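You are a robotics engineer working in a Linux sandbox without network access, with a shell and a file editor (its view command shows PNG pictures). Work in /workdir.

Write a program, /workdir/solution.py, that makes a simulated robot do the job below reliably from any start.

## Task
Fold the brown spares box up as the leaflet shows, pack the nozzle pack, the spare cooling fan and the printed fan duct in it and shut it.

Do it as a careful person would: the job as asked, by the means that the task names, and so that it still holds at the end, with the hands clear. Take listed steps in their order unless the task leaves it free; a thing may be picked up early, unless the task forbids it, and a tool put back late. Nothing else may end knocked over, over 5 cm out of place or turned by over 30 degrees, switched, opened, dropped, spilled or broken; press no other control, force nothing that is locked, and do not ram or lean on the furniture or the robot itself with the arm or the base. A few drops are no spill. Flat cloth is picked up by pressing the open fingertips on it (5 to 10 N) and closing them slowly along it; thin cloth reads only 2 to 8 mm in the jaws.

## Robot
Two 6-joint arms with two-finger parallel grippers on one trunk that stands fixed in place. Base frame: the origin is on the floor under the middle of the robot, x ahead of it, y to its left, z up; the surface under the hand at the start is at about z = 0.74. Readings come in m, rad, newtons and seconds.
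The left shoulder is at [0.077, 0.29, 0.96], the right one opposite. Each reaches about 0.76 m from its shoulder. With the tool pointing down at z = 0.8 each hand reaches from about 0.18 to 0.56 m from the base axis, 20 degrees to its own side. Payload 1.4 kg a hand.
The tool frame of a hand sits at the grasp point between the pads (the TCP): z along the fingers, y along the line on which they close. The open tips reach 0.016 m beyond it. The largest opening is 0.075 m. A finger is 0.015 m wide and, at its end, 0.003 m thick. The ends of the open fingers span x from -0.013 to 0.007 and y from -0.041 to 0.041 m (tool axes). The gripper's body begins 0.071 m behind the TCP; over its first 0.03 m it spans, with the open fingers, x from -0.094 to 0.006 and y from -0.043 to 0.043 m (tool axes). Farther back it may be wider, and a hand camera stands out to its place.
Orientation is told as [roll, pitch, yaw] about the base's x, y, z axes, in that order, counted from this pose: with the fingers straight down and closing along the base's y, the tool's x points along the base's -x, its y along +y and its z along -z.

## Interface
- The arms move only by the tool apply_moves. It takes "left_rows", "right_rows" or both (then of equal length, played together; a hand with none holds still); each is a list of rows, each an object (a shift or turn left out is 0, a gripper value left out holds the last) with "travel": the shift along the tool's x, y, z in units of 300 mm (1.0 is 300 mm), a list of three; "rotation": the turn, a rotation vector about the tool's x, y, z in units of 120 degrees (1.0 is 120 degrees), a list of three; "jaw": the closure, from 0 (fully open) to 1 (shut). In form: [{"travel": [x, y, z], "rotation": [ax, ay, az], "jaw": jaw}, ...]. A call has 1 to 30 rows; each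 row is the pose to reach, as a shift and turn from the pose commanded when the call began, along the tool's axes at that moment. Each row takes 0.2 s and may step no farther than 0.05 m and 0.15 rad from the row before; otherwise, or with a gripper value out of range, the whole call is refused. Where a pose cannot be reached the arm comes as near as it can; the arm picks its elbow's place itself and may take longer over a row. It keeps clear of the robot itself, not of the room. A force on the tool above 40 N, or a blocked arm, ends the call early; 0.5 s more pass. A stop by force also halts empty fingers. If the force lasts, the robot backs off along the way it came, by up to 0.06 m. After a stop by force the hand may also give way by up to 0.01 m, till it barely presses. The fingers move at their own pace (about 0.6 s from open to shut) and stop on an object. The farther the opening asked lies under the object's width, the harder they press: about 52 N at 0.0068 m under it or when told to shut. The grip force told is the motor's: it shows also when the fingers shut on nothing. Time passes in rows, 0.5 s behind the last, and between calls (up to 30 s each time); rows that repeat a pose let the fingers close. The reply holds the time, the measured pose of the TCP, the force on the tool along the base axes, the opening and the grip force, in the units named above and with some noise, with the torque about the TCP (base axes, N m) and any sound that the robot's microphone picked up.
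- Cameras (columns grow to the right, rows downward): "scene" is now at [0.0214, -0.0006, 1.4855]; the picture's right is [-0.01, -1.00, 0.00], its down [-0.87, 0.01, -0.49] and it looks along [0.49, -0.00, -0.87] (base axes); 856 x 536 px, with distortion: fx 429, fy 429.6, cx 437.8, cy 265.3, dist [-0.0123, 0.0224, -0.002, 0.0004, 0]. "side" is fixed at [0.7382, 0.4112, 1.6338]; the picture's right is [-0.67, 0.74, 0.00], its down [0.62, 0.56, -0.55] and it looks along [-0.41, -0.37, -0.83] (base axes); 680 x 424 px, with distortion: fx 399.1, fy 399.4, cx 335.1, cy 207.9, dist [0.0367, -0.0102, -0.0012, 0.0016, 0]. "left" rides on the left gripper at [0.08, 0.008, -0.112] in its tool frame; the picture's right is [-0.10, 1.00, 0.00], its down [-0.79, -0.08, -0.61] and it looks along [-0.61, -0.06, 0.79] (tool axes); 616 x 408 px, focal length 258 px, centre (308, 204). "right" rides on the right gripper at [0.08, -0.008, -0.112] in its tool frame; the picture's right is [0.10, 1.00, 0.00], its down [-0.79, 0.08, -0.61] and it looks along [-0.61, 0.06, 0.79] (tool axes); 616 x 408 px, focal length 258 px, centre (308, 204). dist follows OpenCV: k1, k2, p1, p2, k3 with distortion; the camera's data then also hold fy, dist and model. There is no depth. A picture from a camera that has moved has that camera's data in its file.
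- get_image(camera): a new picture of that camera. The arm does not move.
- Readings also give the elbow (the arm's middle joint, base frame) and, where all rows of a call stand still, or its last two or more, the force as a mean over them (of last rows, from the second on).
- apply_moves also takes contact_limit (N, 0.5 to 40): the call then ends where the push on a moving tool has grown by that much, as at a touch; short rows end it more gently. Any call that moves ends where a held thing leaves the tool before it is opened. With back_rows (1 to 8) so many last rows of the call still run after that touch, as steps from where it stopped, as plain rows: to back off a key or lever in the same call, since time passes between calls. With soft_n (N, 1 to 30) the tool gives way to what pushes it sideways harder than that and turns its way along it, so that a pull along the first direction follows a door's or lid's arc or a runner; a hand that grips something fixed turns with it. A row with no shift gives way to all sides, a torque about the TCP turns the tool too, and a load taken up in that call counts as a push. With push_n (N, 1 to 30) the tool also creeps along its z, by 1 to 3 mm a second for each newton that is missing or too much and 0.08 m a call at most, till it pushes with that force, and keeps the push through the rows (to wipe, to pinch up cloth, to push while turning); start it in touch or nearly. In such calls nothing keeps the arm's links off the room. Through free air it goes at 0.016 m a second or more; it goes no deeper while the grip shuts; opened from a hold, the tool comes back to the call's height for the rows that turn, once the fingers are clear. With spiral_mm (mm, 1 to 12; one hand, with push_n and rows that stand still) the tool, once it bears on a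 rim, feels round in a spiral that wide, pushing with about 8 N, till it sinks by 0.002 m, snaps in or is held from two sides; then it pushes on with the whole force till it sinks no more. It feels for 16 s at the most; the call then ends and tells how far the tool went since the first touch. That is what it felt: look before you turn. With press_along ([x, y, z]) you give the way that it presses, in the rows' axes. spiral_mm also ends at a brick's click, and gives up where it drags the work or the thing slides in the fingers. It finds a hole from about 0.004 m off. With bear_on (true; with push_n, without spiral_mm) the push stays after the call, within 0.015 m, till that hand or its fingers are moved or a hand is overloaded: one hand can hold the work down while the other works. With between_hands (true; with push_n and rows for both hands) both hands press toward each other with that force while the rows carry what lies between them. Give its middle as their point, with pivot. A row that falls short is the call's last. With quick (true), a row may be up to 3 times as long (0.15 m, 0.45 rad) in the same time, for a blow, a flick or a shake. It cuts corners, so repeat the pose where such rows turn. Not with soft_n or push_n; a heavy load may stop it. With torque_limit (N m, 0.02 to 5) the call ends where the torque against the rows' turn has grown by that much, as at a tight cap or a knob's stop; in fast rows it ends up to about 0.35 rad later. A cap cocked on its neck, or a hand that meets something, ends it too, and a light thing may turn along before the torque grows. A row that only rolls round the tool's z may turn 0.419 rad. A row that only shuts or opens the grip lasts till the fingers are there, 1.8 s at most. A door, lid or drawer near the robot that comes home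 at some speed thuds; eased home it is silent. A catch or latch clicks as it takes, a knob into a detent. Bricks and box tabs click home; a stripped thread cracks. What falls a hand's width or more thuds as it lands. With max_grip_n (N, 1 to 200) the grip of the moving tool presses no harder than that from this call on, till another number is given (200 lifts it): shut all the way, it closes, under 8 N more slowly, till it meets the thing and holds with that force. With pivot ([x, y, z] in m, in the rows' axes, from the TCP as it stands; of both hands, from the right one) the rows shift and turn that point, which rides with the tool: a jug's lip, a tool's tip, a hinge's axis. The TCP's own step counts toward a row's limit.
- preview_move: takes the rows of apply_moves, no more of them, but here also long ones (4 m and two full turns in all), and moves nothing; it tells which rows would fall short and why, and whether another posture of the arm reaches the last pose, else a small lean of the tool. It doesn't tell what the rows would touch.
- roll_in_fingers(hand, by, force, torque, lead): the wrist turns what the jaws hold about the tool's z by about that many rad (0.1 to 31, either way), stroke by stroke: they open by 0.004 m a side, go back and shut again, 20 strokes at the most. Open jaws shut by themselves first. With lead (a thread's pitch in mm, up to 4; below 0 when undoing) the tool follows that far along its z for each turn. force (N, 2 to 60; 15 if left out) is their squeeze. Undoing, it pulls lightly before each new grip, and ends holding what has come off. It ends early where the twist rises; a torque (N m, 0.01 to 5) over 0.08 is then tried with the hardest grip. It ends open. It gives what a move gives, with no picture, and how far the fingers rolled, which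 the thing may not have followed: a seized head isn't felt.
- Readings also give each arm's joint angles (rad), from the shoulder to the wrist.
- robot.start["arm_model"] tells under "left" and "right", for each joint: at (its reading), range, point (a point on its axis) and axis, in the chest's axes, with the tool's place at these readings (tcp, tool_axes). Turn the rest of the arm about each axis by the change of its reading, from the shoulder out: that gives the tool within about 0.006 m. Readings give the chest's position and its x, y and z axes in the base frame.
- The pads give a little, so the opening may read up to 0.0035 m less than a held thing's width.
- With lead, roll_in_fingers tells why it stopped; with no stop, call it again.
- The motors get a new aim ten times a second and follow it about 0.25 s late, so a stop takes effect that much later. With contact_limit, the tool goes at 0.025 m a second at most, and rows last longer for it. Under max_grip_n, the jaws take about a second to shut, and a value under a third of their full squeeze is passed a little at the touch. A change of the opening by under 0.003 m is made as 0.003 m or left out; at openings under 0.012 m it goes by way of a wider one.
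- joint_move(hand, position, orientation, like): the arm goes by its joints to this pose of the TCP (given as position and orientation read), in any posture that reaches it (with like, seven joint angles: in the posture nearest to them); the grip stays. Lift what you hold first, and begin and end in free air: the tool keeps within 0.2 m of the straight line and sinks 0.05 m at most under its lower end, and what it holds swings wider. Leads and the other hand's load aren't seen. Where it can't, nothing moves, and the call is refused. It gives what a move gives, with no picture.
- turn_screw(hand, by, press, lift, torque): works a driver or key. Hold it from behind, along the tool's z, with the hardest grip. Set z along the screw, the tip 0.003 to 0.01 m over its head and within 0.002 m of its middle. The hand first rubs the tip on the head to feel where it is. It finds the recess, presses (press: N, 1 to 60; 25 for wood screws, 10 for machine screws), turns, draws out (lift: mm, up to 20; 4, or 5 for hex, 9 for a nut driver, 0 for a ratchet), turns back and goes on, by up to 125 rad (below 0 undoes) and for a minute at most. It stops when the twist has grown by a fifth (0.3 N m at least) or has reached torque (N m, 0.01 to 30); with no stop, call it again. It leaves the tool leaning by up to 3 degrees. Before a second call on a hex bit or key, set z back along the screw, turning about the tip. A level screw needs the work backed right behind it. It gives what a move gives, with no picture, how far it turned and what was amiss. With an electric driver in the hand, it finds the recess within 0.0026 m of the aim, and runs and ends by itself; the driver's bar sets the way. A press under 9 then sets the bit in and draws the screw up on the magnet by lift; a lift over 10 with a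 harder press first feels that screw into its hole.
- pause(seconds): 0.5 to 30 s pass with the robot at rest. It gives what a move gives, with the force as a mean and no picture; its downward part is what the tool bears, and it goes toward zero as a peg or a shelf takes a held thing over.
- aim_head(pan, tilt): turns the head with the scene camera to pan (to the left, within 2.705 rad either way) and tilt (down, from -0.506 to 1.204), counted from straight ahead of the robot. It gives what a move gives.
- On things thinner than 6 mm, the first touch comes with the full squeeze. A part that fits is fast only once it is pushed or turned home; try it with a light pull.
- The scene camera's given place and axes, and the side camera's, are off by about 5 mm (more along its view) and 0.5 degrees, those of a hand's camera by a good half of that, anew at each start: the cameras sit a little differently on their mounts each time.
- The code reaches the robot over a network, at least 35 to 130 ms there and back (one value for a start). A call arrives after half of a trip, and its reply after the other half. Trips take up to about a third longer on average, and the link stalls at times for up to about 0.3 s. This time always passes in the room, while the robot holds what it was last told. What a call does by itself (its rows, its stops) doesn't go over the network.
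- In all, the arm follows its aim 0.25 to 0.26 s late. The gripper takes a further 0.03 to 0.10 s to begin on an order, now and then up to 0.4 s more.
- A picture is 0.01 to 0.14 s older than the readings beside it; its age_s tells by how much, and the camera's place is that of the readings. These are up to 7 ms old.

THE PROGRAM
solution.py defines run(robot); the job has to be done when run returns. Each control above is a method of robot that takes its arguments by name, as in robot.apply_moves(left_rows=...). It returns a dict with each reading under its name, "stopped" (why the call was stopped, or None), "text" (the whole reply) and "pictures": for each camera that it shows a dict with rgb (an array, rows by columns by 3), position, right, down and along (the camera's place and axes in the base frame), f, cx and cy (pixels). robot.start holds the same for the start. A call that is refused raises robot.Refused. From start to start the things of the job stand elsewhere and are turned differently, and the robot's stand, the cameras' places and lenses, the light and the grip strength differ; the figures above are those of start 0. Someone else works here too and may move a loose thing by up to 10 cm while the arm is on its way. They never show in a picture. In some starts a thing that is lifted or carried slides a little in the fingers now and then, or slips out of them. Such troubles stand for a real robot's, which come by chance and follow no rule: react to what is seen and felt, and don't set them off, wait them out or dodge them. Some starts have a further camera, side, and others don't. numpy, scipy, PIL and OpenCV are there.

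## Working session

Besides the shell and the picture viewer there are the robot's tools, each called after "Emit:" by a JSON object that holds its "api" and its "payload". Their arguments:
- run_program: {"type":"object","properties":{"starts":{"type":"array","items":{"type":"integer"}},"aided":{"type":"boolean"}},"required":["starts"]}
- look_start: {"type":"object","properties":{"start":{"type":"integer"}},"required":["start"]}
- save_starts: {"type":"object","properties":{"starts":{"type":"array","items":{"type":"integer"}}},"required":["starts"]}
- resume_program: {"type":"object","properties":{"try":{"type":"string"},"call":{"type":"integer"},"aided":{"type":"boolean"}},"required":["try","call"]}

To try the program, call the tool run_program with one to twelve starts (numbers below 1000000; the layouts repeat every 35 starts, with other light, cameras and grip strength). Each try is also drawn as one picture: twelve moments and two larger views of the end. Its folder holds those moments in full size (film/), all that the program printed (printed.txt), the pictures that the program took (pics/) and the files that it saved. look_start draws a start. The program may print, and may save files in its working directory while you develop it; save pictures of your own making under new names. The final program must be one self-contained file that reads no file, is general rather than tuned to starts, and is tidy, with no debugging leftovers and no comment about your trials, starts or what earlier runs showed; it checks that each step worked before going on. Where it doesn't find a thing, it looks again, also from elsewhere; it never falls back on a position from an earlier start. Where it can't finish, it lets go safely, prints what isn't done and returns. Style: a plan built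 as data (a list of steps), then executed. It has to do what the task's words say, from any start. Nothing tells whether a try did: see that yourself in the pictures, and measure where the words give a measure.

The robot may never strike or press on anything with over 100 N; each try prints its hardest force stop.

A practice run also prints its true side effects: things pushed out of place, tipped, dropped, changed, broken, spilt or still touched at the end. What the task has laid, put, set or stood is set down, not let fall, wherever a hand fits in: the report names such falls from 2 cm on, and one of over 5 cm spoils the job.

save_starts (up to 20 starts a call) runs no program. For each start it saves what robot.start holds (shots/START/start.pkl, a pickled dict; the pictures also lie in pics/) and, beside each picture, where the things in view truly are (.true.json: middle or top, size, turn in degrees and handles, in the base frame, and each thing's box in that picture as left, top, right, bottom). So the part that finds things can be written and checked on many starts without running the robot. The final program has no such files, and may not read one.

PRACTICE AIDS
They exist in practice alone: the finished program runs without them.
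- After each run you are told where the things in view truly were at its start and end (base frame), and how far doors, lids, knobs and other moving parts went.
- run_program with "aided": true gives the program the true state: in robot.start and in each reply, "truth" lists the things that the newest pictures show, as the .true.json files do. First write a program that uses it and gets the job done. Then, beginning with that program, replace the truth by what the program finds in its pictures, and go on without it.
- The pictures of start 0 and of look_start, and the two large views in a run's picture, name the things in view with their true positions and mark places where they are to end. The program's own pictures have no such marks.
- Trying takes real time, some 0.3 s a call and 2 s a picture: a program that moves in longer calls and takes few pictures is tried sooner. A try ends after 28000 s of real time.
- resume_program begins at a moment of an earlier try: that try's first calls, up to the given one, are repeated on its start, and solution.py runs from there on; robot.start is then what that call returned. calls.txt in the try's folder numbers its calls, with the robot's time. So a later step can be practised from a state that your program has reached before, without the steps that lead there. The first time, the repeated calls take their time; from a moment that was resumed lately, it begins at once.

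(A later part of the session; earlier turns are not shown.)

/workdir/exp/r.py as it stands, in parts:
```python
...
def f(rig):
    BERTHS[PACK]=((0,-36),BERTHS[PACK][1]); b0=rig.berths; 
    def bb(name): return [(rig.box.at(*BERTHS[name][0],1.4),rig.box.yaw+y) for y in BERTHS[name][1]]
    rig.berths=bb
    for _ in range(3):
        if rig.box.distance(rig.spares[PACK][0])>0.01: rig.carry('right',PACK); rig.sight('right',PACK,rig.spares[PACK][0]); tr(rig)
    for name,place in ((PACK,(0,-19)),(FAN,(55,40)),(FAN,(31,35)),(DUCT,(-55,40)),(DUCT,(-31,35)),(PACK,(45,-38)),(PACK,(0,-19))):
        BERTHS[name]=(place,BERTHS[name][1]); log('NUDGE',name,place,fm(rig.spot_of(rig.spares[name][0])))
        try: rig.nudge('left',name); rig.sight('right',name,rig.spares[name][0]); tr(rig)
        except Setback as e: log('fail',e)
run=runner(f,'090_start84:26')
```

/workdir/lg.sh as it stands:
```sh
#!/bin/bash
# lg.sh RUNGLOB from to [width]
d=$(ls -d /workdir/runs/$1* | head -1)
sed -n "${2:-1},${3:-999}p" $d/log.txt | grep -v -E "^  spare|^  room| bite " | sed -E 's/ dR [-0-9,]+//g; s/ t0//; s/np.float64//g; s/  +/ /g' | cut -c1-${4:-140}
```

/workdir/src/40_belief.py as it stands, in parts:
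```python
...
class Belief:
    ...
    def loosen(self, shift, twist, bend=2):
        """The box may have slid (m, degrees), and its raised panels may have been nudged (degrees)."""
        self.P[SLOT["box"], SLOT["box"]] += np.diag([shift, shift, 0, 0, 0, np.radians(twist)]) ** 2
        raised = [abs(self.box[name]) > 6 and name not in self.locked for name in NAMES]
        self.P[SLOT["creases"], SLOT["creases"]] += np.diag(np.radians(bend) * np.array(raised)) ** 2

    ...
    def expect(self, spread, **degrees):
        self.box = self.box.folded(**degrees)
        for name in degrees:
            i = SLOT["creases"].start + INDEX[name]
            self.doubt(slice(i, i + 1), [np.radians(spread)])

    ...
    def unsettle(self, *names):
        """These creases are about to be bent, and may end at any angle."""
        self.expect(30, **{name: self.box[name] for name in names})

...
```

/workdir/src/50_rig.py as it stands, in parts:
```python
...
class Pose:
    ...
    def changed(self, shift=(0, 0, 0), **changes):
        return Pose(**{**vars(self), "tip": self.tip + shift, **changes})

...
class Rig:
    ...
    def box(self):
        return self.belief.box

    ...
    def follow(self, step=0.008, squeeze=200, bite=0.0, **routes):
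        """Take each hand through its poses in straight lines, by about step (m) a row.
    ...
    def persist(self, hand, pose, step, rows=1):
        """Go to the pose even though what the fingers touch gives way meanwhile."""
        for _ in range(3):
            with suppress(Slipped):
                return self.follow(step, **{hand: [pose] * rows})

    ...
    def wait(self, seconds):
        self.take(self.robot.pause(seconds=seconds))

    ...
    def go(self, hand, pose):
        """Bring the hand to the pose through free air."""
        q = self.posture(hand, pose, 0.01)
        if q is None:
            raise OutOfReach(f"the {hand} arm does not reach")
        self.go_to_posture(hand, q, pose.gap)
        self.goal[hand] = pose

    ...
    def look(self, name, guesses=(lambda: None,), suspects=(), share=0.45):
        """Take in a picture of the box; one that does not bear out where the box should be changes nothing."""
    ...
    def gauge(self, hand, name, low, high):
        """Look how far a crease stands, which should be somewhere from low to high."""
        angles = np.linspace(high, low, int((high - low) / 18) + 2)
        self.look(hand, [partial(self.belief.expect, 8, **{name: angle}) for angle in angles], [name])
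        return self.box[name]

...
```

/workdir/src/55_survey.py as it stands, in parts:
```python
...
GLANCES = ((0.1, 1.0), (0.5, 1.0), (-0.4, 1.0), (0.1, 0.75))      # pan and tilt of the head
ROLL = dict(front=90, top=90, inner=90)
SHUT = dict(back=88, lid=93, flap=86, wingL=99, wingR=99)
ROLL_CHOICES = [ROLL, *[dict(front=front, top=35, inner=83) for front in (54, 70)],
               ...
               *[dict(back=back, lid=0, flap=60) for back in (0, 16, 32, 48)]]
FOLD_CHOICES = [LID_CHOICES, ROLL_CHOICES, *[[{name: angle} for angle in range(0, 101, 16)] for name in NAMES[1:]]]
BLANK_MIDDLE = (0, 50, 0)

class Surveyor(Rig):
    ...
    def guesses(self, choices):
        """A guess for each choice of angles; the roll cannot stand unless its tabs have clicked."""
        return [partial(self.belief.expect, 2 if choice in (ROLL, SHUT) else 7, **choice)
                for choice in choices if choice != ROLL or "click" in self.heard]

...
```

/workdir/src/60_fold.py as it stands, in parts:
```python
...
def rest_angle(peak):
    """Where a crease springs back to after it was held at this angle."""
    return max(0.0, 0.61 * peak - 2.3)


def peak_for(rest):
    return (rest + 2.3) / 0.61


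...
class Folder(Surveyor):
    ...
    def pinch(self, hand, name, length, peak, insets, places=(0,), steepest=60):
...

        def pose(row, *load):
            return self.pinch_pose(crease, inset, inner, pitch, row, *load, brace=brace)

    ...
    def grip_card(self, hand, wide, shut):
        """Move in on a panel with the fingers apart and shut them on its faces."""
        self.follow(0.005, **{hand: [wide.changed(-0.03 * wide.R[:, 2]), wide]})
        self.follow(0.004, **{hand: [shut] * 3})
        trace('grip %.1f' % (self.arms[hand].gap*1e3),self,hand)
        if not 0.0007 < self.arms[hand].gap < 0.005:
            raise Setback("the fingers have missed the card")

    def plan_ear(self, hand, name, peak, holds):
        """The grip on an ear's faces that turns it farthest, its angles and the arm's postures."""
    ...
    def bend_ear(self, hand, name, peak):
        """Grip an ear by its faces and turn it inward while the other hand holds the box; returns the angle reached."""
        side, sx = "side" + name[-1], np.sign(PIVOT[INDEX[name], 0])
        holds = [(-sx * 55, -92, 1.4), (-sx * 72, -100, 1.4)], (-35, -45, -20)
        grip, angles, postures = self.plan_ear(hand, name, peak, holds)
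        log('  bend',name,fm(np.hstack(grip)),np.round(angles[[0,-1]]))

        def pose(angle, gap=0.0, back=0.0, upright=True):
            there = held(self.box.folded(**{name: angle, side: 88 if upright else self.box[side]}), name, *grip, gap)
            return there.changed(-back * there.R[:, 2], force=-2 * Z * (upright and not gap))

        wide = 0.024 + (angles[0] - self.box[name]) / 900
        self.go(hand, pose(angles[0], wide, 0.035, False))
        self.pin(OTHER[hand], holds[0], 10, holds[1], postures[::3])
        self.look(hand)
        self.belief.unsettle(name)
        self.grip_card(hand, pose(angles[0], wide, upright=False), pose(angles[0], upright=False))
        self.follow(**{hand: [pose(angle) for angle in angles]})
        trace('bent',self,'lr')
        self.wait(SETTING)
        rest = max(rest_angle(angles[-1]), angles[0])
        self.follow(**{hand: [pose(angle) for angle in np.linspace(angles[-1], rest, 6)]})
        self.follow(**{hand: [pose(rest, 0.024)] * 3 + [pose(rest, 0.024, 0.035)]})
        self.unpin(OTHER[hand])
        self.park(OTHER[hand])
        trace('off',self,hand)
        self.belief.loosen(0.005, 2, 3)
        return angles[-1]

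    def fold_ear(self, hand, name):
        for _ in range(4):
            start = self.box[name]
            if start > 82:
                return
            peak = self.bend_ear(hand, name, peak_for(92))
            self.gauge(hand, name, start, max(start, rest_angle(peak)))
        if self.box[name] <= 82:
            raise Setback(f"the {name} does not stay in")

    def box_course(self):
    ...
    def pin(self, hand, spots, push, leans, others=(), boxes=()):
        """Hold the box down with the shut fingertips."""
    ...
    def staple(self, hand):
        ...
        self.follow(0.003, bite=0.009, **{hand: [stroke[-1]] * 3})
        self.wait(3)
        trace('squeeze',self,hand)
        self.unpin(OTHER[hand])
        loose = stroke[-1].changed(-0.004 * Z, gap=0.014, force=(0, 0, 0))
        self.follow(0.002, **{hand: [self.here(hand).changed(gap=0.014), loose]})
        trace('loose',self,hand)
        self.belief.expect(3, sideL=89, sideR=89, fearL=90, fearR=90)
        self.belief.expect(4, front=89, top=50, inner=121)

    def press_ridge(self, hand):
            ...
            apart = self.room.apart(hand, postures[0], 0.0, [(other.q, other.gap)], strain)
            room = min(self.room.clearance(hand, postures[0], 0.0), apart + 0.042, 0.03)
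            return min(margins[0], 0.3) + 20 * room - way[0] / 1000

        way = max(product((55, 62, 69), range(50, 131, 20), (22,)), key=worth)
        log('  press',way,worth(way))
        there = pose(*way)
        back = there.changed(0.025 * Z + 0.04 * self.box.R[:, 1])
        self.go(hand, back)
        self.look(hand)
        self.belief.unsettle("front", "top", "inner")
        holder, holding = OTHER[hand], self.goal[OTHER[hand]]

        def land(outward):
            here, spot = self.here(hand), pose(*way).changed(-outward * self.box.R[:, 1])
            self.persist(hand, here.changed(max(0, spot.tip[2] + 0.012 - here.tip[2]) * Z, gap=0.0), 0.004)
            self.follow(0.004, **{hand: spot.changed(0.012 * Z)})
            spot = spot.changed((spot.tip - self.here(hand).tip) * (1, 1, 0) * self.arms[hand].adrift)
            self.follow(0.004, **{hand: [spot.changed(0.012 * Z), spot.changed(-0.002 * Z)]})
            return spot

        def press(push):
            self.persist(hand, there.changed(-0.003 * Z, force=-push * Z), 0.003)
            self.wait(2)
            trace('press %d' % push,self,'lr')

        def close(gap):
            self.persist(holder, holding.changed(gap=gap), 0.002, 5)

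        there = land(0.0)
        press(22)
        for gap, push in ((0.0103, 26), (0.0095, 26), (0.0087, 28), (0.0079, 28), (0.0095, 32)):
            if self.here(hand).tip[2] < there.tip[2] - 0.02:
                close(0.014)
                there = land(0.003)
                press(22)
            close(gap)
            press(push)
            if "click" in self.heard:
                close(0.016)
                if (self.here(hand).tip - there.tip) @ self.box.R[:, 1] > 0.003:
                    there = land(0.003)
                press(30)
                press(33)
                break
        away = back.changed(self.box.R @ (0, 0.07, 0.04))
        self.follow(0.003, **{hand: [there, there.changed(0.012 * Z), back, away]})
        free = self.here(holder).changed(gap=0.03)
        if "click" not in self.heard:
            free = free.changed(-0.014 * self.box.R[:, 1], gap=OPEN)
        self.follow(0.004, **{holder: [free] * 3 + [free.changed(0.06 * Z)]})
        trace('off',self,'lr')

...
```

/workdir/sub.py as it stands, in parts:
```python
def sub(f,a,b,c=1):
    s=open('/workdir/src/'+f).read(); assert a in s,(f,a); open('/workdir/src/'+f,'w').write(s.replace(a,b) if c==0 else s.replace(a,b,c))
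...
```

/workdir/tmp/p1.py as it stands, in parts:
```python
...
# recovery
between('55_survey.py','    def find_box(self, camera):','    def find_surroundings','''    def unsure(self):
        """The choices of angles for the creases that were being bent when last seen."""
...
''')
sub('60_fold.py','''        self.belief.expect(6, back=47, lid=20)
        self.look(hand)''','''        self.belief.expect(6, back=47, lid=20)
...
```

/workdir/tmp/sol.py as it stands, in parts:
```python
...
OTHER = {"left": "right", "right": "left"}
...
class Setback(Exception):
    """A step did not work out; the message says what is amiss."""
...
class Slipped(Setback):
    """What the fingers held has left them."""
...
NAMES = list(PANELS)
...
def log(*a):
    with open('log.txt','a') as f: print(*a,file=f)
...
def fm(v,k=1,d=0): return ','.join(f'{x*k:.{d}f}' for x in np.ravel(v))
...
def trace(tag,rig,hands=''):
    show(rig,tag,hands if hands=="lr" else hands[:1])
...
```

```bash
cd /workdir && sed -n 308,322p runs/094_start115/calls.txt | cut -c1-200; cat > solution.py <<'E'
def run(robot):
    s=robot.start
    print({k:s[k] for k in ('left_position','left_contact_force','right_position','right_finger_gap','right_grip_force')})
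    r=robot.get_image(camera='left'); robot.get_image(camera='right')
    print([(t['name'][17:],t.get('now')) for t in r['truth'] if any(k in t['name'] for k in ('top','inner','front wall'))])
E
```

```text
308 954.1 s apply_moves
309 954.2 s get_image
310 955.2 s apply_moves
311 958.0 s apply_moves
312 959.6 s apply_moves
313 961.4 s apply_moves
314 964.0 s pause
315 965.6 s apply_moves
316 966.6 s apply_moves
317 969.2 s pause
318 970.6 s apply_moves
319 972.6 s apply_moves
320 974.6 s apply_moves
321 981.0 s apply_moves
322 987.6 s apply_moves
```

Emit:
{"api": "resume_program", "payload": {"try": "094_start115", "call": 319, "aided": true}}

```text
start 115: the program ran to its end; ended at 973 s after 2 calls; force stops 2, the hardest at 41 N; side effects: spares box front is still touched; spares box roll is still touched; spares box inner is still touched; picture: runs/095_start115/film.png
truly, at the start (base frame, m): brown spares box middle [0.447, 0.241, 0.741], turned 3.0 degrees; nozzle pack middle [0.376, -0.058, 0.758], turned 1.0 degrees; brown spares box inside top [0.447, 0.242, 0.743], turned 3.0 degrees; spare cooling fan middle [0.381, -0.228, 0.759], turned 1.0 degrees; printed fan duct middle [0.378, -0.143, 0.759], turned 1.0 degrees; spares order board middle [0.379, -0.148, 0.744], turned 1.0 degrees; brown spares box left front ear middle [0.342, 0.139, 0.741], turned to -0.0 degrees (shut 90.0, open 0.0); brown spares box left side middle [0.336, 0.234, 0.741], turned to -0.0 degrees (shut 90.0, open 0.0); brown spares box front wall middle [0.452, 0.147, 0.741], turned to -0.0 degrees (shut 90.0, open 0.0); brown spares box wall top middle [0.454, 0.119, 0.741], turned to -0.0 degrees (shut 90.0, open 0.0); brown spares box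 left back ear middle [0.33, 0.327, 0.741], turned to 0.0 degrees (shut 90.0, open 0.0); brown spares box inner wall middle [0.456, 0.092, 0.741], turned to 0.0 degrees (shut 90.0, open 0.0); brown spares box back wall middle [0.441, 0.334, 0.741], turned to -0.0 degrees (shut 90.0, open 0.0); brown spares box left lid wing middle [0.335, 0.42, 0.741], turned to 0.0 degrees (shut 90.0, open 0.0); brown spares box right front ear middle [0.563, 0.153, 0.741], turned to -0.0 degrees (shut 90.0, open 0.0); brown spares box right side middle [0.558, 0.247, 0.741], turned to -0.0 degrees (shut 90.0, open 0.0)
truly, at the end (base frame, m): brown spares box middle [0.415, 0.143, 0.742], turned 0.0 degrees; nozzle pack middle [0.376, -0.058, 0.758], turned 1.0 degrees; brown spares box inside top [0.415, 0.145, 0.743], turned 0.0 degrees; spare cooling fan middle [0.381, -0.228, 0.759], turned 1.0 degrees; printed fan duct middle [0.378, -0.143, 0.759], turned 1.0 degrees; brown spares box left front ear middle [0.357, 0.077, 0.767], turned to 90.0 degrees (shut 90.0, open 0.0); brown spares box inner wall middle [0.415, 0.08, 0.77], turned to 119.8 degrees (shut 90.0, open 0.0); brown spares box front wall middle [0.415, 0.074, 0.766], turned to 90.5 degrees (shut 90.0, open 0.0); brown spares box wall top middle [0.415, 0.077, 0.792], turned to 59.4 degrees (shut 90.0, open 0.0); brown spares box right front ear middle [0.473, 0.077, 0.767], turned to 90.0 degrees (shut 90.0, open 0.0); brown spares box right side middle [0.502, 0.143, 0.766], turned to 88.4 degrees (shut 90.0, open 0.0); brown spares box left side middle [0.328, 0.143, 0.766], turned to 88.5 degrees (shut 90.0, open 0.0); brown spares box right back ear middle [0.474, 0.208, 0.767], turned to 91.3 degrees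 (shut 90.0, open 0.0); brown spares box left back ear middle [0.355, 0.208, 0.767], turned to 91.0 degrees (shut 90.0, open 0.0); brown spares box back wall middle [0.415, 0.237, 0.742], turned to -0.1 degrees (shut 90.0, open 0.0); spares order board middle [0.379, -0.148, 0.744], turned 1.0 degrees
truly, parts that move: brown spares box left front ear turns from 90 (shut) to 0 (open) degrees: -0 at the start, -27.9 to 149.4 on the way, 90 at the end; brown spares box left side turns from 90 (shut) to 0 (open) degrees: -0 at the start, -0 to 146.6 on the way, 88.5 at the end; brown spares box front wall turns from 90 (shut) to 0 (open) degrees: -0 at the start, -0.2 to 90.7 on the way, 90.5 at the end; brown spares box wall top turns from 90 (shut) to 0 (open) degrees: -0 at the start, -1 to 72.2 on the way, 59.4 at the end; brown spares box left back ear turns from 90 (shut) to 0 (open) degrees: 0 at the start, -27.9 to 154 on the way, 91 at the end; brown spares box inner wall turns from 90 (shut) to 0 (open) degrees: 0 at the start, 0 to 154.9 on the way, 119.8 at the end; brown spares box back wall turns from 90 (shut) to 0 (open) degrees: -0 at the start, -1.2 to 1.6 on the way, -0.1 at the end; brown spares box left lid wing turns from 90 (shut) to 0 (open) degrees: 0 at the start, 0 to 0.3 on the way, 0.3 at the end
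{'left_position': [0.4724, 0.0915, 0.8099], 'left_contact_force': [2.1, 0.5, 1.8], 'right_position': [0.3811, 0.0792, 0.7715], 'right_finger_gap': 0.0092, 'right_grip_force': 5.7}
[('inner wall', 119.8), ('front wall', 90.5), ('wall top', 59.3)]
```

```bash
cd /workdir && ls runs/095_start115/pics runs/095_start115/film | head -40; python3 -c "
import cv2,numpy as np,glob
f=sorted(glob.glob('runs/095_start115/pics/*left.png'))[-1:]+sorted(glob.glob('runs/095_start115/pics/*right.png'))[-1:]
I=[cv2.imread(x) for x in f]
cv2.imwrite('tmp/v.png',cv2.resize(np.hstack(I),None,fx=1.5,fy=1.5))"; grep -h -B3 -A2 "force on the tool" runs/094_start11[57]/log.txt runs/094_start120/log.txt | cut -c1-150 | head -40
```

```text
runs/095_start115/film:
00_0s.png
01_28s.png
02_78s.png
03_122s.png
04_161s.png
05_234s.png
06_298s.png
07_417s.png
08_520s.png
09_646s.png
10_904s.png
11_973s.png

runs/095_start115/pics:
370_left.json
370_left.png
371_right.json
371_right.png
  pinch sideR start 0 inset 3 b0.0 0 1 0 45 [50. 45. 50.]
    look 86 l 167/198 -2,-1,-0 [34/34] 
 88 bite l:86,0,3 e 2,0,2 dR -0,-0,-0 F 3,0,23 g50/9 | box -0,2,-0 y1 t0 
    >> 89 stopped in row 8 (left hand): the force on the tool passed its limit at 40 N (the readings are from after the stop); the commanded pose is n
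 90 off l:78,2,69 e -5,2,-7 dR 2,2,-0 F -1,-0,-1 g75/0 | box -3,3,1 y-0 t0 sideR=2
    look 91 l 178/207 2,1,-0 [34/34] 
--
    look 239 l 261/282 -1,-1,0 [12/14] top=-13/-1 inner=84/74
241 bite l:-16,-63,4 e -1,-6,2 dR 0,-0,-1 F -1,-3,23 g63/0 | box -5,2,-1 y-1 t0 top=1 inner=84
242 bent l:-18,-64,6 e -3,-7,4 dR -1,0,-0 F 1,0,25 g57/0 | box -5,2,-1 y-1 t0 front=3 inner=115 top=3
    >> 244 stopped in row 2 (left hand): the force on the tool passed its limit at 41 N (the readings are from after the stop); the commanded pose is 
245 off l:-18,-53,92 e -3,3,-8 dR 3,1,1 F -1,-1,-3 g75/0 | box -5,5,0 y0 t0 inner=92 top=1
    look 246 l 232/277 3,-3,0 [13/13] 
--
314 press 22 l:61,-65,55 e -1,-1,4 dR -0,0,0 F -1,1,25 g0/46 | r:-15,-61,19 e 1,5,5 dR 1,-0,0 F -0,-0,1 g15/0 | box 5,3,0 y0 t0 inner=101 top=72 sideR
317 press 26 l:58,-64,52 e -4,-1,1 dR -0,1,0 F -0,1,27 g0/46 | r:-14,-62,19 e 2,4,5 dR 1,-1,0 F -1,-2,2 g11/5 | box 5,2,0 y0 t0 inner=107 top=70
    >> 318 stopped in row 2 (right hand): the held thing left the tool; the commanded pose is now the measured one
    >> 320 stopped in row 7 (left hand): the force on the tool passed its limit at 91 N (the readings are from after the stop); the commanded pose is 
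!! SETBACK stopped in row 7 (left hand): the force on the tool passed its limit at 91 N (the readings play < follow < persist < press < press_ridge < 
320 at l:44,-38,11 e 0,0,0 dR 0,0,0 F -2,-0,4 g0/0 | r:-11,-65,20 e 0,0,0 dR 0,0,0 F 1,0,-1 g9/6 | box 10,1,2 y-1 t2 inner=118 top=62
  box 0.96 412,130,740 -3
--
  pinch sideL start 21 inset 17 b0.0 0 -1 0 40 [73. 39. 54.]
    look 34 l 114/137 -1,1,-0 [32/34] 
 36 bite l:-74,2,2 e -5,2,0 dR -0,1,0 F -1,1,24 g62/13 | box -8,2,-0 y-0 t0 
    >> 37 stopped in row 9 (left hand): the force on the tool passed its limit at 42 N (the readings are from after the stop); the commanded pose is n
 38 off l:-62,5,63 e 8,5,-12 dR 1,-3,0 F 6,-2,-2 g75/0 | box 1,3,1 y-0 t0 sideL=31
    look 39 l 233/247 -9,1,1 [63/66] 
--
  pinch front start 0 inset 12 b0.0 -15 1 0 45 [56. 45. 63.]
    look 218 l 265/345 2,-1,-1 [16/26] 
220 bite l:-17,-58,4 e -2,-1,3 dR 0,0,-0 F 2,-2,22 g68/10 | box -6,-1,-0 y-0 t0 
    >> 221 stopped in row 6 (left hand): the force on the tool passed its limit at 40 N (the readings are from after the stop); the commanded pose is 
222 off l:-12,-56,90 e 3,2,-4 dR 1,-1,-0 F -0,0,-1 g75/0 | box -6,4,1 y-0 t0 front=4
    look 223 l 222/272 0,-3,-1 [25/26] 
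--
  pinch sideR start 0 inset 3 b0.0 0 -1 -30 45 [50. 45. 50.]
    look 102 l 106/210 3,5,-3 [30/33] 
104 bite l:94,5,6 e 10,5,4 dR 0,-2,0 F -0,1,23 g48/0 | box -3,2,-1 y-0 t0 
    >> 105 stopped in row 17 (left hand): the force on the tool passed its limit at 40 N (the readings are from after the stop); the commanded pose is
```

View /workdir/tmp/v.png

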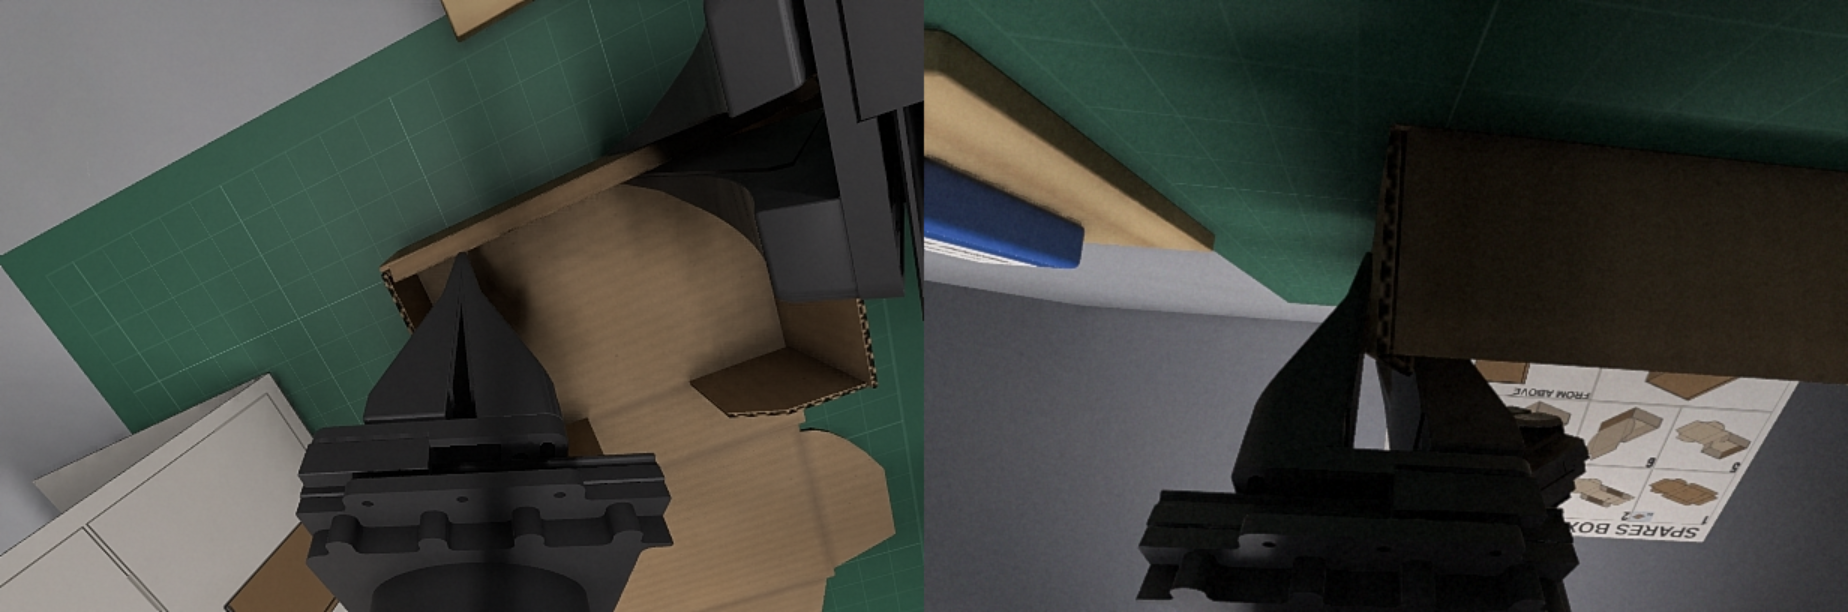

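```bash
cd /workdir && cat > tmp/p.py <<'E'
from sub import *
sub('60_fold.py','''        self.go(hand, back)
        self.look(hand)
        self.belief.unsettle("front", "top", "inner")
        holder, holding = OTHER[hand], self.goal[OTHER[hand]]

        def land(outward):
            here, spot = self.here(hand), pose(*way).changed(-outward * self.box.R[:, 1])
            self.persist(hand, here.changed(max(0, spot.tip[2] + 0.012 - here.tip[2]) * Z, gap=0.0), 0.004)
            self.follow(0.004, **{hand: spot.changed(0.012 * Z)})
            spot = spot.changed((spot.tip - self.here(hand).tip) * (1, 1, 0) * self.arms[hand].adrift)
            self.follow(0.004, **{hand: [spot.changed(0.012 * Z), spot.changed(-0.002 * Z)]})
            return spot

        def press(push):
            self.persist(hand, there.changed(-0.003 * Z, force=-push * Z), 0.003)
            self.wait(2)
            trace('press %d' % push,self,'lr')

        def close(gap):
            self.persist(holder, holding.changed(gap=gap), 0.002, 5)

        there = land(0.0)
        press(22)
        for gap, push in ((0.0103, 26), (0.0095, 26), (0.0087, 28), (0.0079, 28), (0.0095, 32)):
            if self.here(hand).tip[2] < there.tip[2] - 0.02:
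                close(0.014)
                there = land(0.003)
                press(22)
            close(gap)
            press(push)
            if "click" in self.heard:
                close(0.016)
                if (self.here(hand).tip - there.tip) @ self.box.R[:, 1] > 0.003:
                    there = land(0.003)
''','''        holder, holding = OTHER[hand], self.goal[OTHER[hand]]

        def land():
            self.look(hand, self.guesses([ROLL, STAPLED]))
            self.belief.unsettle(*ROLL)
            spot = pose(*way)
            self.follow(0.004, **{hand: spot.changed(0.012 * Z)})
            spot = spot.changed((spot.tip - self.here(hand).tip) * (1, 1, 0) * self.arms[hand].adrift)
            self.follow(0.004, **{hand: [spot.changed(0.012 * Z), spot.changed(-0.002 * Z)]})
            return spot

        def land_again():
            here = self.here(hand).changed(0.003 * self.box.R[:, 1], gap=0.0)
            for stop in (here, here.changed((back.tip[2] - here.tip[2]) * Z + 0.01 * self.box.R[:, 1]), back):
                self.persist(hand, stop, 0.004)
            self.belief.loosen(0.004, 1.5)
            return land()

        def astray(inward=0.005):
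            off = (self.here(hand).tip - pose(*way).tip) @ self.box.R
            return off[1] > inward or off[2] < -0.014

        def press(push):
            for force in (push,) if self.goal[hand].force.any() else (8, 15, push):
                if not astray():
                    self.persist(hand, there.changed(-0.003 * Z, force=-force * Z), 0.003)
                    trace('probe %d' % force,self,'lr')
            self.wait(2)
            trace('press %d' % push,self,'lr')

        def close(gap):
            self.persist(holder, holding.changed(gap=gap), 0.002, 5)
            trace('closed',self,'lr')

        self.go(hand, back)
        there = land()
        press(22)
        for gap, push in ((0.0103, 26), (0.0095, 26), (0.0087, 28), (0.0079, 28), (0.0095, 32), (0.0087, 32)):
            if astray():
                close(0.014)
                there = land_again()
                press(22)
            close(gap)
            press(push)
            if "click" in self.heard:
                close(0.016)
                if astray(0.003):
                    there = land_again()
''')
sub('60_fold.py','self.belief.expect(4, front=89, top=50, inner=121)','self.belief.expect(4, **STAPLED)')
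sub('55_survey.py','ROLL = dict(front=90, top=90, inner=90)\n','STAPLED = dict(front=89, top=50, inner=121)\nROLL = dict(front=90, top=90, inner=90)\n')
sub('55_survey.py','2 if choice in (ROLL, SHUT) else 7','2 if choice in (STAPLED, ROLL, SHUT) else 7')
sub('55_survey.py','*[[{name: angle} for angle in range(0, 101, 16)] for name in NAMES[1:]]]','\n                *[[{name: angle} for angle in range(-32 * ("ear" in name), 101, 16)] for name in NAMES[1:]]]')
sub('55_survey.py','ROLL_CHOICES, \n','ROLL_CHOICES,\n')
# ears
sub('60_fold.py','''        grip, angles, postures = self.plan_ear(hand, name, peak, holds)
        log('  bend',name,fm(np.hstack(grip)),np.round(angles[[0,-1]]))

        def pose(''','''
        def pose(''')
sub('60_fold.py','''        wide = 0.024 + (angles[0] - self.box[name]) / 900
        self.go(hand, pose(angles[0], wide, 0.035, False))
        self.pin(OTHER[hand], holds[0], 10, holds[1], postures[::3])
        self.look(hand)
        self.belief.unsettle(name)
        self.grip_card(hand, pose(angles[0], wide, upright=False), pose(angles[0], upright=False))
        self.follow(**{hand: [pose(angle) for angle in angles]})
        trace('bent',self,'lr')
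''','''        for _ in range(3):
            start = self.box[name]
            grip, angles, postures = self.plan_ear(hand, name, peak, holds)
            log('  bend',name,fm(np.hstack(grip)),np.round(angles[[0,-1]]))
            wide = 0.028 + (angles[0] - start) / 900
            self.go(hand, pose(angles[0], wide, 0.035, False))
            self.look(hand, suspects=[name])
            if abs(self.box[name] - start) < 7:
                break
        self.pin(OTHER[hand], holds[0], 10, holds[1], postures[::3])
        self.look(hand)
        self.grip_card(hand, pose(angles[0], wide, upright=False), pose(angles[0], upright=False))
        self.belief.unsettle(name)
        self.follow(**{hand: [pose(angle) for angle in angles]})
        trace('bent',self,'lr')
        if self.arms[hand].gap < 0.0007:
            raise Slipped(f"the {name} has left the fingers")
''')
sub('60_fold.py','''        for _ in range(4):
            start = self.box[name]
            if start > 82:
                return
            peak = self.bend_ear(hand, name, peak_for(92))
            self.gauge(hand, name, start, max(start, rest_angle(peak)))
        if self.box[name] <= 82:
            raise Setback(f"the {name} does not stay in")
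''','''        for _ in range(4):
            rest = max(self.box[name], rest_angle(self.bend_ear(hand, name, peak_for(92))))
            if self.gauge(hand, name, rest - 17, rest) > 82:
                return
        raise Setback(f"the {name} does not stay in")
''')
E
PYTHONPATH=. python3 tmp/p.py; sed -n 1,14p src/55_survey.py; grep -n "def loosen" -A12 src/40_belief.py; echo "run=runner(lambda rig:steps(rig,18,18),'094_start115:17')" > exp/r.py; ./build.sh exp/r.py; ./sm.py 094 | grep -A3 -E "start(118|114|109)" | cut -c1-200
```

```text
# ---------------------------------------------------------------- getting ready

GLANCES = ((0.1, 1.0), (0.5, 1.0), (-0.4, 1.0), (0.1, 0.75))      # pan and tilt of the head
STAPLED = dict(front=89, top=50, inner=121)
ROLL = dict(front=90, top=90, inner=90)
SHUT = dict(back=88, lid=93, flap=86, wingL=99, wingR=99)
ROLL_CHOICES = [ROLL, *[dict(front=front, top=35, inner=83) for front in (54, 70)],
                *[dict(front=front, top=2, inner=88) for front in (35, 54)]]
LID_CHOICES = [SHUT, dict(back=87, lid=83, flap=55), dict(back=85, lid=65, flap=60),
               *[dict(back=back, lid=lid, flap=60) for back in (50, 68, 85) for lid in (20, 45)],
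               *[dict(back=back, lid=0, flap=60) for back in (0, 16, 32, 48)]]
FOLD_CHOICES = [LID_CHOICES, ROLL_CHOICES,
                *[[{name: angle} for angle in range(-32 * ("ear" in name), 101, 16)] for name in NAMES[1:]]]
BLANK_MIDDLE = (0, 50, 0)
41:    def loosen(self, shift, twist, bend=2):
42-        """The box may have slid (m, degrees), and its raised panels may have been nudged (degrees)."""
43-        self.P[SLOT["box"], SLOT["box"]] += np.diag([shift, shift, 0, 0, 0, np.radians(twist)]) ** 2
44-        raised = [abs(self.box[name]) > 6 and name not in self.locked for name in NAMES]
45-        self.P[SLOT["creases"], SLOT["creases"]] += np.diag(np.radians(bend) * np.array(raised)) ** 2
46-
47-    def distrust_arms(self):
48-        """What was learnt of the arms' errors may be partly wrong."""
49-        for hand, (name, spread) in product(HANDS, ERRORS.items()):
50-            self.P[SLOT[hand, name], SLOT[hand, name]] += np.diag(np.square(0.1 * spread))
51-
52-    def jog(self, hand, shift):
53-        """Suppose that an arm's joint zeros are off so as to shift its view of the box by this much (m)."""
#### 094_start109
  0@6 1@19 2@24 3@48 4@56 5@57 6@69 7@77 8@102 9@118 10@125 11@141
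139: !! SETBACK the fingers have missed the card grip_card < bend_ear < fold_ear
  12@180 13@197 14@213 15@221 16@237 17@244 18@309 19@325 20@350 21@382 22@397 23@416 24@417 25@430 26@443 27@455 28@506
--
#### 094_start114
  0@6 1@19 2@24 3@56 4@64 5@65 6@77 7@85 8@126 9@150 10@157 11@173 12@190 13@207 14@223 15@231 16@255 17@262 18@336 19@352 20@385 21@418
318: !! SETBACK the box is not as it was thought to be look < pin < lift_lid
  22@449 23@469 24@470 25@482 26@494 27@517 28@571
--
#### 094_start118
  0@6 1@19 2@24 3@40 4@48 5@49 6@61 7@85 8@85 9@101 10@108 11@124
118: !! SETBACK the fingers have missed the card grip_card < bend_ear < fold_ear
133: !! SETBACK the fingers have missed the card grip_card < bend_ear < fold_ear
```

Emit:
{"api": "resume_program", "payload": {"try": "094_start115", "call": 278, "aided": true}}

```text
start 115: the program ran to its end; ended at 1019 s after 58 calls; force stops 2, the hardest at 41 N; side effects: none; picture: runs/096_start115/film.png
truly, at the start (base frame, m): brown spares box middle [0.447, 0.241, 0.741], turned 3.0 degrees; nozzle pack middle [0.376, -0.058, 0.758], turned 1.0 degrees; brown spares box inside top [0.447, 0.242, 0.743], turned 3.0 degrees; spare cooling fan middle [0.381, -0.228, 0.759], turned 1.0 degrees; printed fan duct middle [0.378, -0.143, 0.759], turned 1.0 degrees; spares order board middle [0.379, -0.148, 0.744], turned 1.0 degrees; brown spares box left front ear middle [0.342, 0.139, 0.741], turned to -0.0 degrees (shut 90.0, open 0.0); brown spares box left side middle [0.336, 0.234, 0.741], turned to -0.0 degrees (shut 90.0, open 0.0); brown spares box front wall middle [0.452, 0.147, 0.741], turned to -0.0 degrees (shut 90.0, open 0.0); brown spares box wall top middle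 [0.454, 0.119, 0.741], turned to -0.0 degrees (shut 90.0, open 0.0); brown spares box left back ear middle [0.33, 0.327, 0.741], turned to 0.0 degrees (shut 90.0, open 0.0); brown spares box inner wall middle [0.456, 0.092, 0.741], turned to 0.0 degrees (shut 90.0, open 0.0); brown spares box back wall middle [0.441, 0.334, 0.741], turned to -0.0 degrees (shut 90.0, open 0.0); brown spares box left lid wing middle [0.335, 0.42, 0.741], turned to 0.0 degrees (shut 90.0, open 0.0); brown spares box right front ear middle [0.563, 0.153, 0.741], turned to -0.0 degrees (shut 90.0, open 0.0); brown spares box right side middle [0.558, 0.247, 0.741], turned to -0.0 degrees (shut 90.0, open 0.0)
truly, at the end (base frame, m): brown spares box middle [0.412, 0.141, 0.742], turned 1.0 degrees; nozzle pack middle [0.376, -0.058, 0.758], turned 1.0 degrees; brown spares box inside top [0.412, 0.143, 0.743], turned 1.0 degrees; spare cooling fan middle [0.381, -0.228, 0.759], turned 1.0 degrees; printed fan duct middle [0.378, -0.143, 0.759], turned 1.0 degrees; brown spares box left back ear middle [0.352, 0.205, 0.766], turned to 91.0 degrees (shut 90.0, open 0.0); brown spares box left side middle [0.326, 0.14, 0.766], turned to 89.6 degrees (shut 90.0, open 0.0); brown spares box back wall middle [0.411, 0.235, 0.742], turned to -0.1 degrees (shut 90.0, open 0.0); brown spares box right back ear middle [0.471, 0.207, 0.766], turned to 91.3 degrees (shut 90.0, open 0.0); brown spares box wall top middle [0.413, 0.075, 0.79], turned to 91.5 degrees (shut 90.0, open 0.0); brown spares box left lid wing middle [0.309, 0.325, 0.742], turned to 0.3 degrees (shut 90.0, open 0.0); brown spares box left front ear middle [0.356, 0.074, 0.766], turned to 89.6 degrees (shut 90.0, open 0.0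); brown spares box lid middle [0.41, 0.323, 0.742], turned to 0.0 degrees (shut 90.0, open 0.0); brown spares box inner wall middle [0.413, 0.079, 0.766], turned to 87.7 degrees (shut 90.0, open 0.0); brown spares box front wall middle [0.414, 0.072, 0.766], turned to 89.4 degrees (shut 90.0, open 0.0); brown spares box right side middle [0.499, 0.142, 0.766], turned to 89.6 degrees (shut 90.0, open 0.0)
truly, parts that move: brown spares box left front ear turns from 90 (shut) to 0 (open) degrees: -0 at the start, -27.9 to 149.4 on the way, 89.6 at the end; brown spares box left side turns from 90 (shut) to 0 (open) degrees: -0 at the start, -0 to 146.6 on the way, 89.6 at the end; brown spares box front wall turns from 90 (shut) to 0 (open) degrees: -0 at the start, -0.2 to 90.7 on the way, 89.4 at the end; brown spares box wall top turns from 90 (shut) to 0 (open) degrees: -0 at the start, -1 to 92.6 on the way, 91.5 at the end; brown spares box left back ear turns from 90 (shut) to 0 (open) degrees: 0 at the start, -27.9 to 154 on the way, 91 at the end; brown spares box inner wall turns from 90 (shut) to 0 (open) degrees: 0 at the start, 0 to 154.9 on the way, 87.7 at the end; brown spares box back wall turns from 90 (shut) to 0 (open) degrees: -0 at the start, -1.5 to 1.6 on the way, -0.1 at the end; brown spares box left lid wing turns from 90 (shut) to 0 (open) degrees: 0 at the start, 0 to 0.3 on the way, 0.3 at the end
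```

```bash
cd /workdir && ls && wc -l src/* && ./lg.sh 096_start115 1 40 200
```

```text
__pycache__
build.sh
dev
exp
final.py
final_ctx13.py
final_ctx14.py
l.sh
last.sh
lg.sh
pics
q.sh
runs
shots
sm.py
solution.py
src
src_ctx10a
src_ctx11a
src_ctx12a
src_ctx13a
src_ctx13b
src_ctx14
src_ctx6
src_ctx8
src_ctx9
start0
sub.py
tmp
v.sh
    83 src/00_head.py
   167 src/10_box.py
   154 src/20_arm.py
   156 src/30_vision.py
   242 src/40_belief.py
   123 src/45_room.py
   127 src/47_find.py
   269 src/50_rig.py
   166 src/55_survey.py
   625 src/60_fold.py
   197 src/70_pack.py
   159 src/90_plan.py
     8 src/99_run.py
  2476 total
-- 18 roll the front wall over till its tabs click @278
 pin ((0, 150, 1.4), 0, 15, 0) 0.7
 look 280 l 320/404 1,0,-0 [2/2] fearL=82/89
281 pinned l:-1,150,2 e -1,-0,1 F -1,-0,12 g0/46 | box -2,1,1 y0 bearL=91 bearR=91 sideL=88 sideR=85 fearR=90 fearL=89
 staple (1, 0, -45) 0.6678017094744764
 look 284 r 127/162 2,1,1 [0/0] fearL=81/89 top=-9/1 inner=98/90
288 wall -0.7,-0.2,0.0 r:-14,-97,39 e 1,0,1 F 1,0,4 g34/0 | box -2,2,1 y0 inner=110 top=2 front=54
290 wall -0.5,0.4,-0.3 r:-15,-91,41 e 0,-1,-1 F 1,-1,2 g34/0 | box -2,2,1 y0 front=62
294 wall -1.4,0.4,0.8 r:-15,-82,43 e 0,-1,-0 F 3,1,-3 g34/1 | box -2,2,2 y0 t1 inner=106 front=74
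298 wall 0.1,2.6,-1.0 r:-16,-72,42 e -1,-0,-1 F 2,-2,2 g34/1 | box -2,2,1 y0 inner=94 front=90
299 tuck r:-21,-38,31 e -6,5,-6 F -0,-1,3 g34/0 | box -2,2,1 y0 inner=135 top=6
301 close r:-22,-61,21 e -7,5,3 F -1,2,1 g11/26 | box -2,2,-0 y0 inner=126 top=49
303 squeeze r:-22,-63,20 e -7,3,2 F -0,2,3 g8/56 | box -2,2,1 y0 inner=122 top=57
305 loose r:-16,-63,15 e -1,3,1 F -4,-6,2 g12/5 | box 5,2,1 y1 top=50
 press (62, 70, 22) 0.8379999999999999
 look 307 l 244/287 -4,-1,-1 [24/24] 
310 probe 8 l:62,-63,55 e -0,1,4 F -2,1,10 g0/46 | r:-18,-63,15 e -2,4,1 F -1,-2,1 g12/3 | box 4,2,0 y0 sideR=89
311 probe 15 l:62,-63,55 e -0,0,4 F -2,-0,17 g0/46 | r:-16,-63,16 e -0,3,2 F -2,-1,1 g15/0 | box 4,2,0 y0 inner=119 top=53
312 probe 22 l:59,-64,53 e -3,-0,2 F 1,1,23 g0/46 | r:-16,-63,15 e -0,3,1 F -1,-2,1 g15/0 | box 4,2,0 y0 inner=104 top=69
313 press 22 l:59,-64,53 e -3,-0,2 F 1,1,24 g0/46 | r:-16,-63,15 e -0,3,1 F -1,-0,1 g15/0 | box 4,2,0 y0 inner=101 top=72
314 closed l:60,-63,53 e -2,0,2 F 1,1,25 g0/46 | r:-16,-64,15 e 0,2,1 F -2,-2,3 g11/6 | box 4,2,0 y0 inner=107 top=70
315 probe 26 l:58,-63,50 e -4,1,-1 F -2,1,27 g0/46 | r:-16,-64,15 e 0,2,1 F -1,-1,-0 g11/6 | box 4,2,0 y0 
316 press 26 l:58,-63,51 e -4,0,-0 F -0,1,27 g0/46 | r:-16,-64,15 e 0,2,1 F -1,-2,1 g11/6 | box 4,2,0 y0 
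 >> 317 heard: click, click stopped in row 2 (right hand): the held thing left the tool; the commanded pose is now the measured one
318 closed l:59,-61,51 e 2,6,-6 F 2,0,1 g0/46 | r:-15,-67,14 e 1,-1,0 F 0,1,0 g9/28 | box 4,1,0 y0 inner=102 top=79
319 probe 8 l:59,-61,50 e -3,2,-1 F -3,3,10 g0/46 | r:-15,-67,14 e 1,-1,0 F -0,1,1 g10/2 | box 4,1,0 y0 top=77
320 probe 15 l:59,-62,51 e -3,2,0 F -1,1,17 g0/46 | r:-15,-67,14 e 1,-1,0 F 0,0,0 g10/2 | box 4,1,0 y0 
321 probe 26 l:57,-61,51 e -5,2,-0 F 1,1,28 g0/46 | r:-15,-67,14 e 1,-1,0 F 0,1,0 g10/0 | box 4,1,0 y0 inner=100 top=80
322 press 26 l:57,-62,51 e -5,1,-0 F -0,2,28 g0/46 | r:-15,-67,14 e 1,-1,0 F -0,0,1 g10/0 | box 4,1,0 y0 
323 closed l:57,-62,51 e -5,1,-0 F 1,0,27 g0/46 | r:-15,-67,14 e 1,-1,-0 F 1,1,-0 g16/0 | box 4,1,0 y0 
324 probe 30 l:55,-60,45 e -7,3,-6 F -3,2,31 g0/46 | r:-15,-67,14 e 1,-1,-0 F 1,0,-0 g16/0 | box 4,1,0 y0 inner=92 top=89
325 press 30 l:55,-61,46 e -7,2,-5 F -1,0,30 g0/46 | r:-15,-67,14 e 1,-1,-0 F -0,1,0 g16/0 | box 4,1,0 y0 
326 probe 33 l:55,-60,45 e -7,4,-6 F -1,0,33 g0/46 | r:-15,-67,14 e 1,-1,-0 F 0,0,-0 g16/0 | box 4,1,0 y0 inner=90 top=91
327 press 33 l:54,-61,45 e -8,2,-6 F -1,1,34 g0/46 | r:-15,-67,14 e 1,-1,-0 F 1,0,-1 g16/0 | box 4,1,0 y0 inner=88 top=93 sideL=90
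330 off l:62,44,118 e 1,-2,-1 F 1,-1,-0 g0/46 | r:-15,-69,71 e 1,-2,-3 F 0,0,-1 g30/0 | box 4,-0,0 y0 
 look 336 l 380/434 -7,1,-1 [3/4] 
== mark 18 call 336 t=1019
ALL DONE
```

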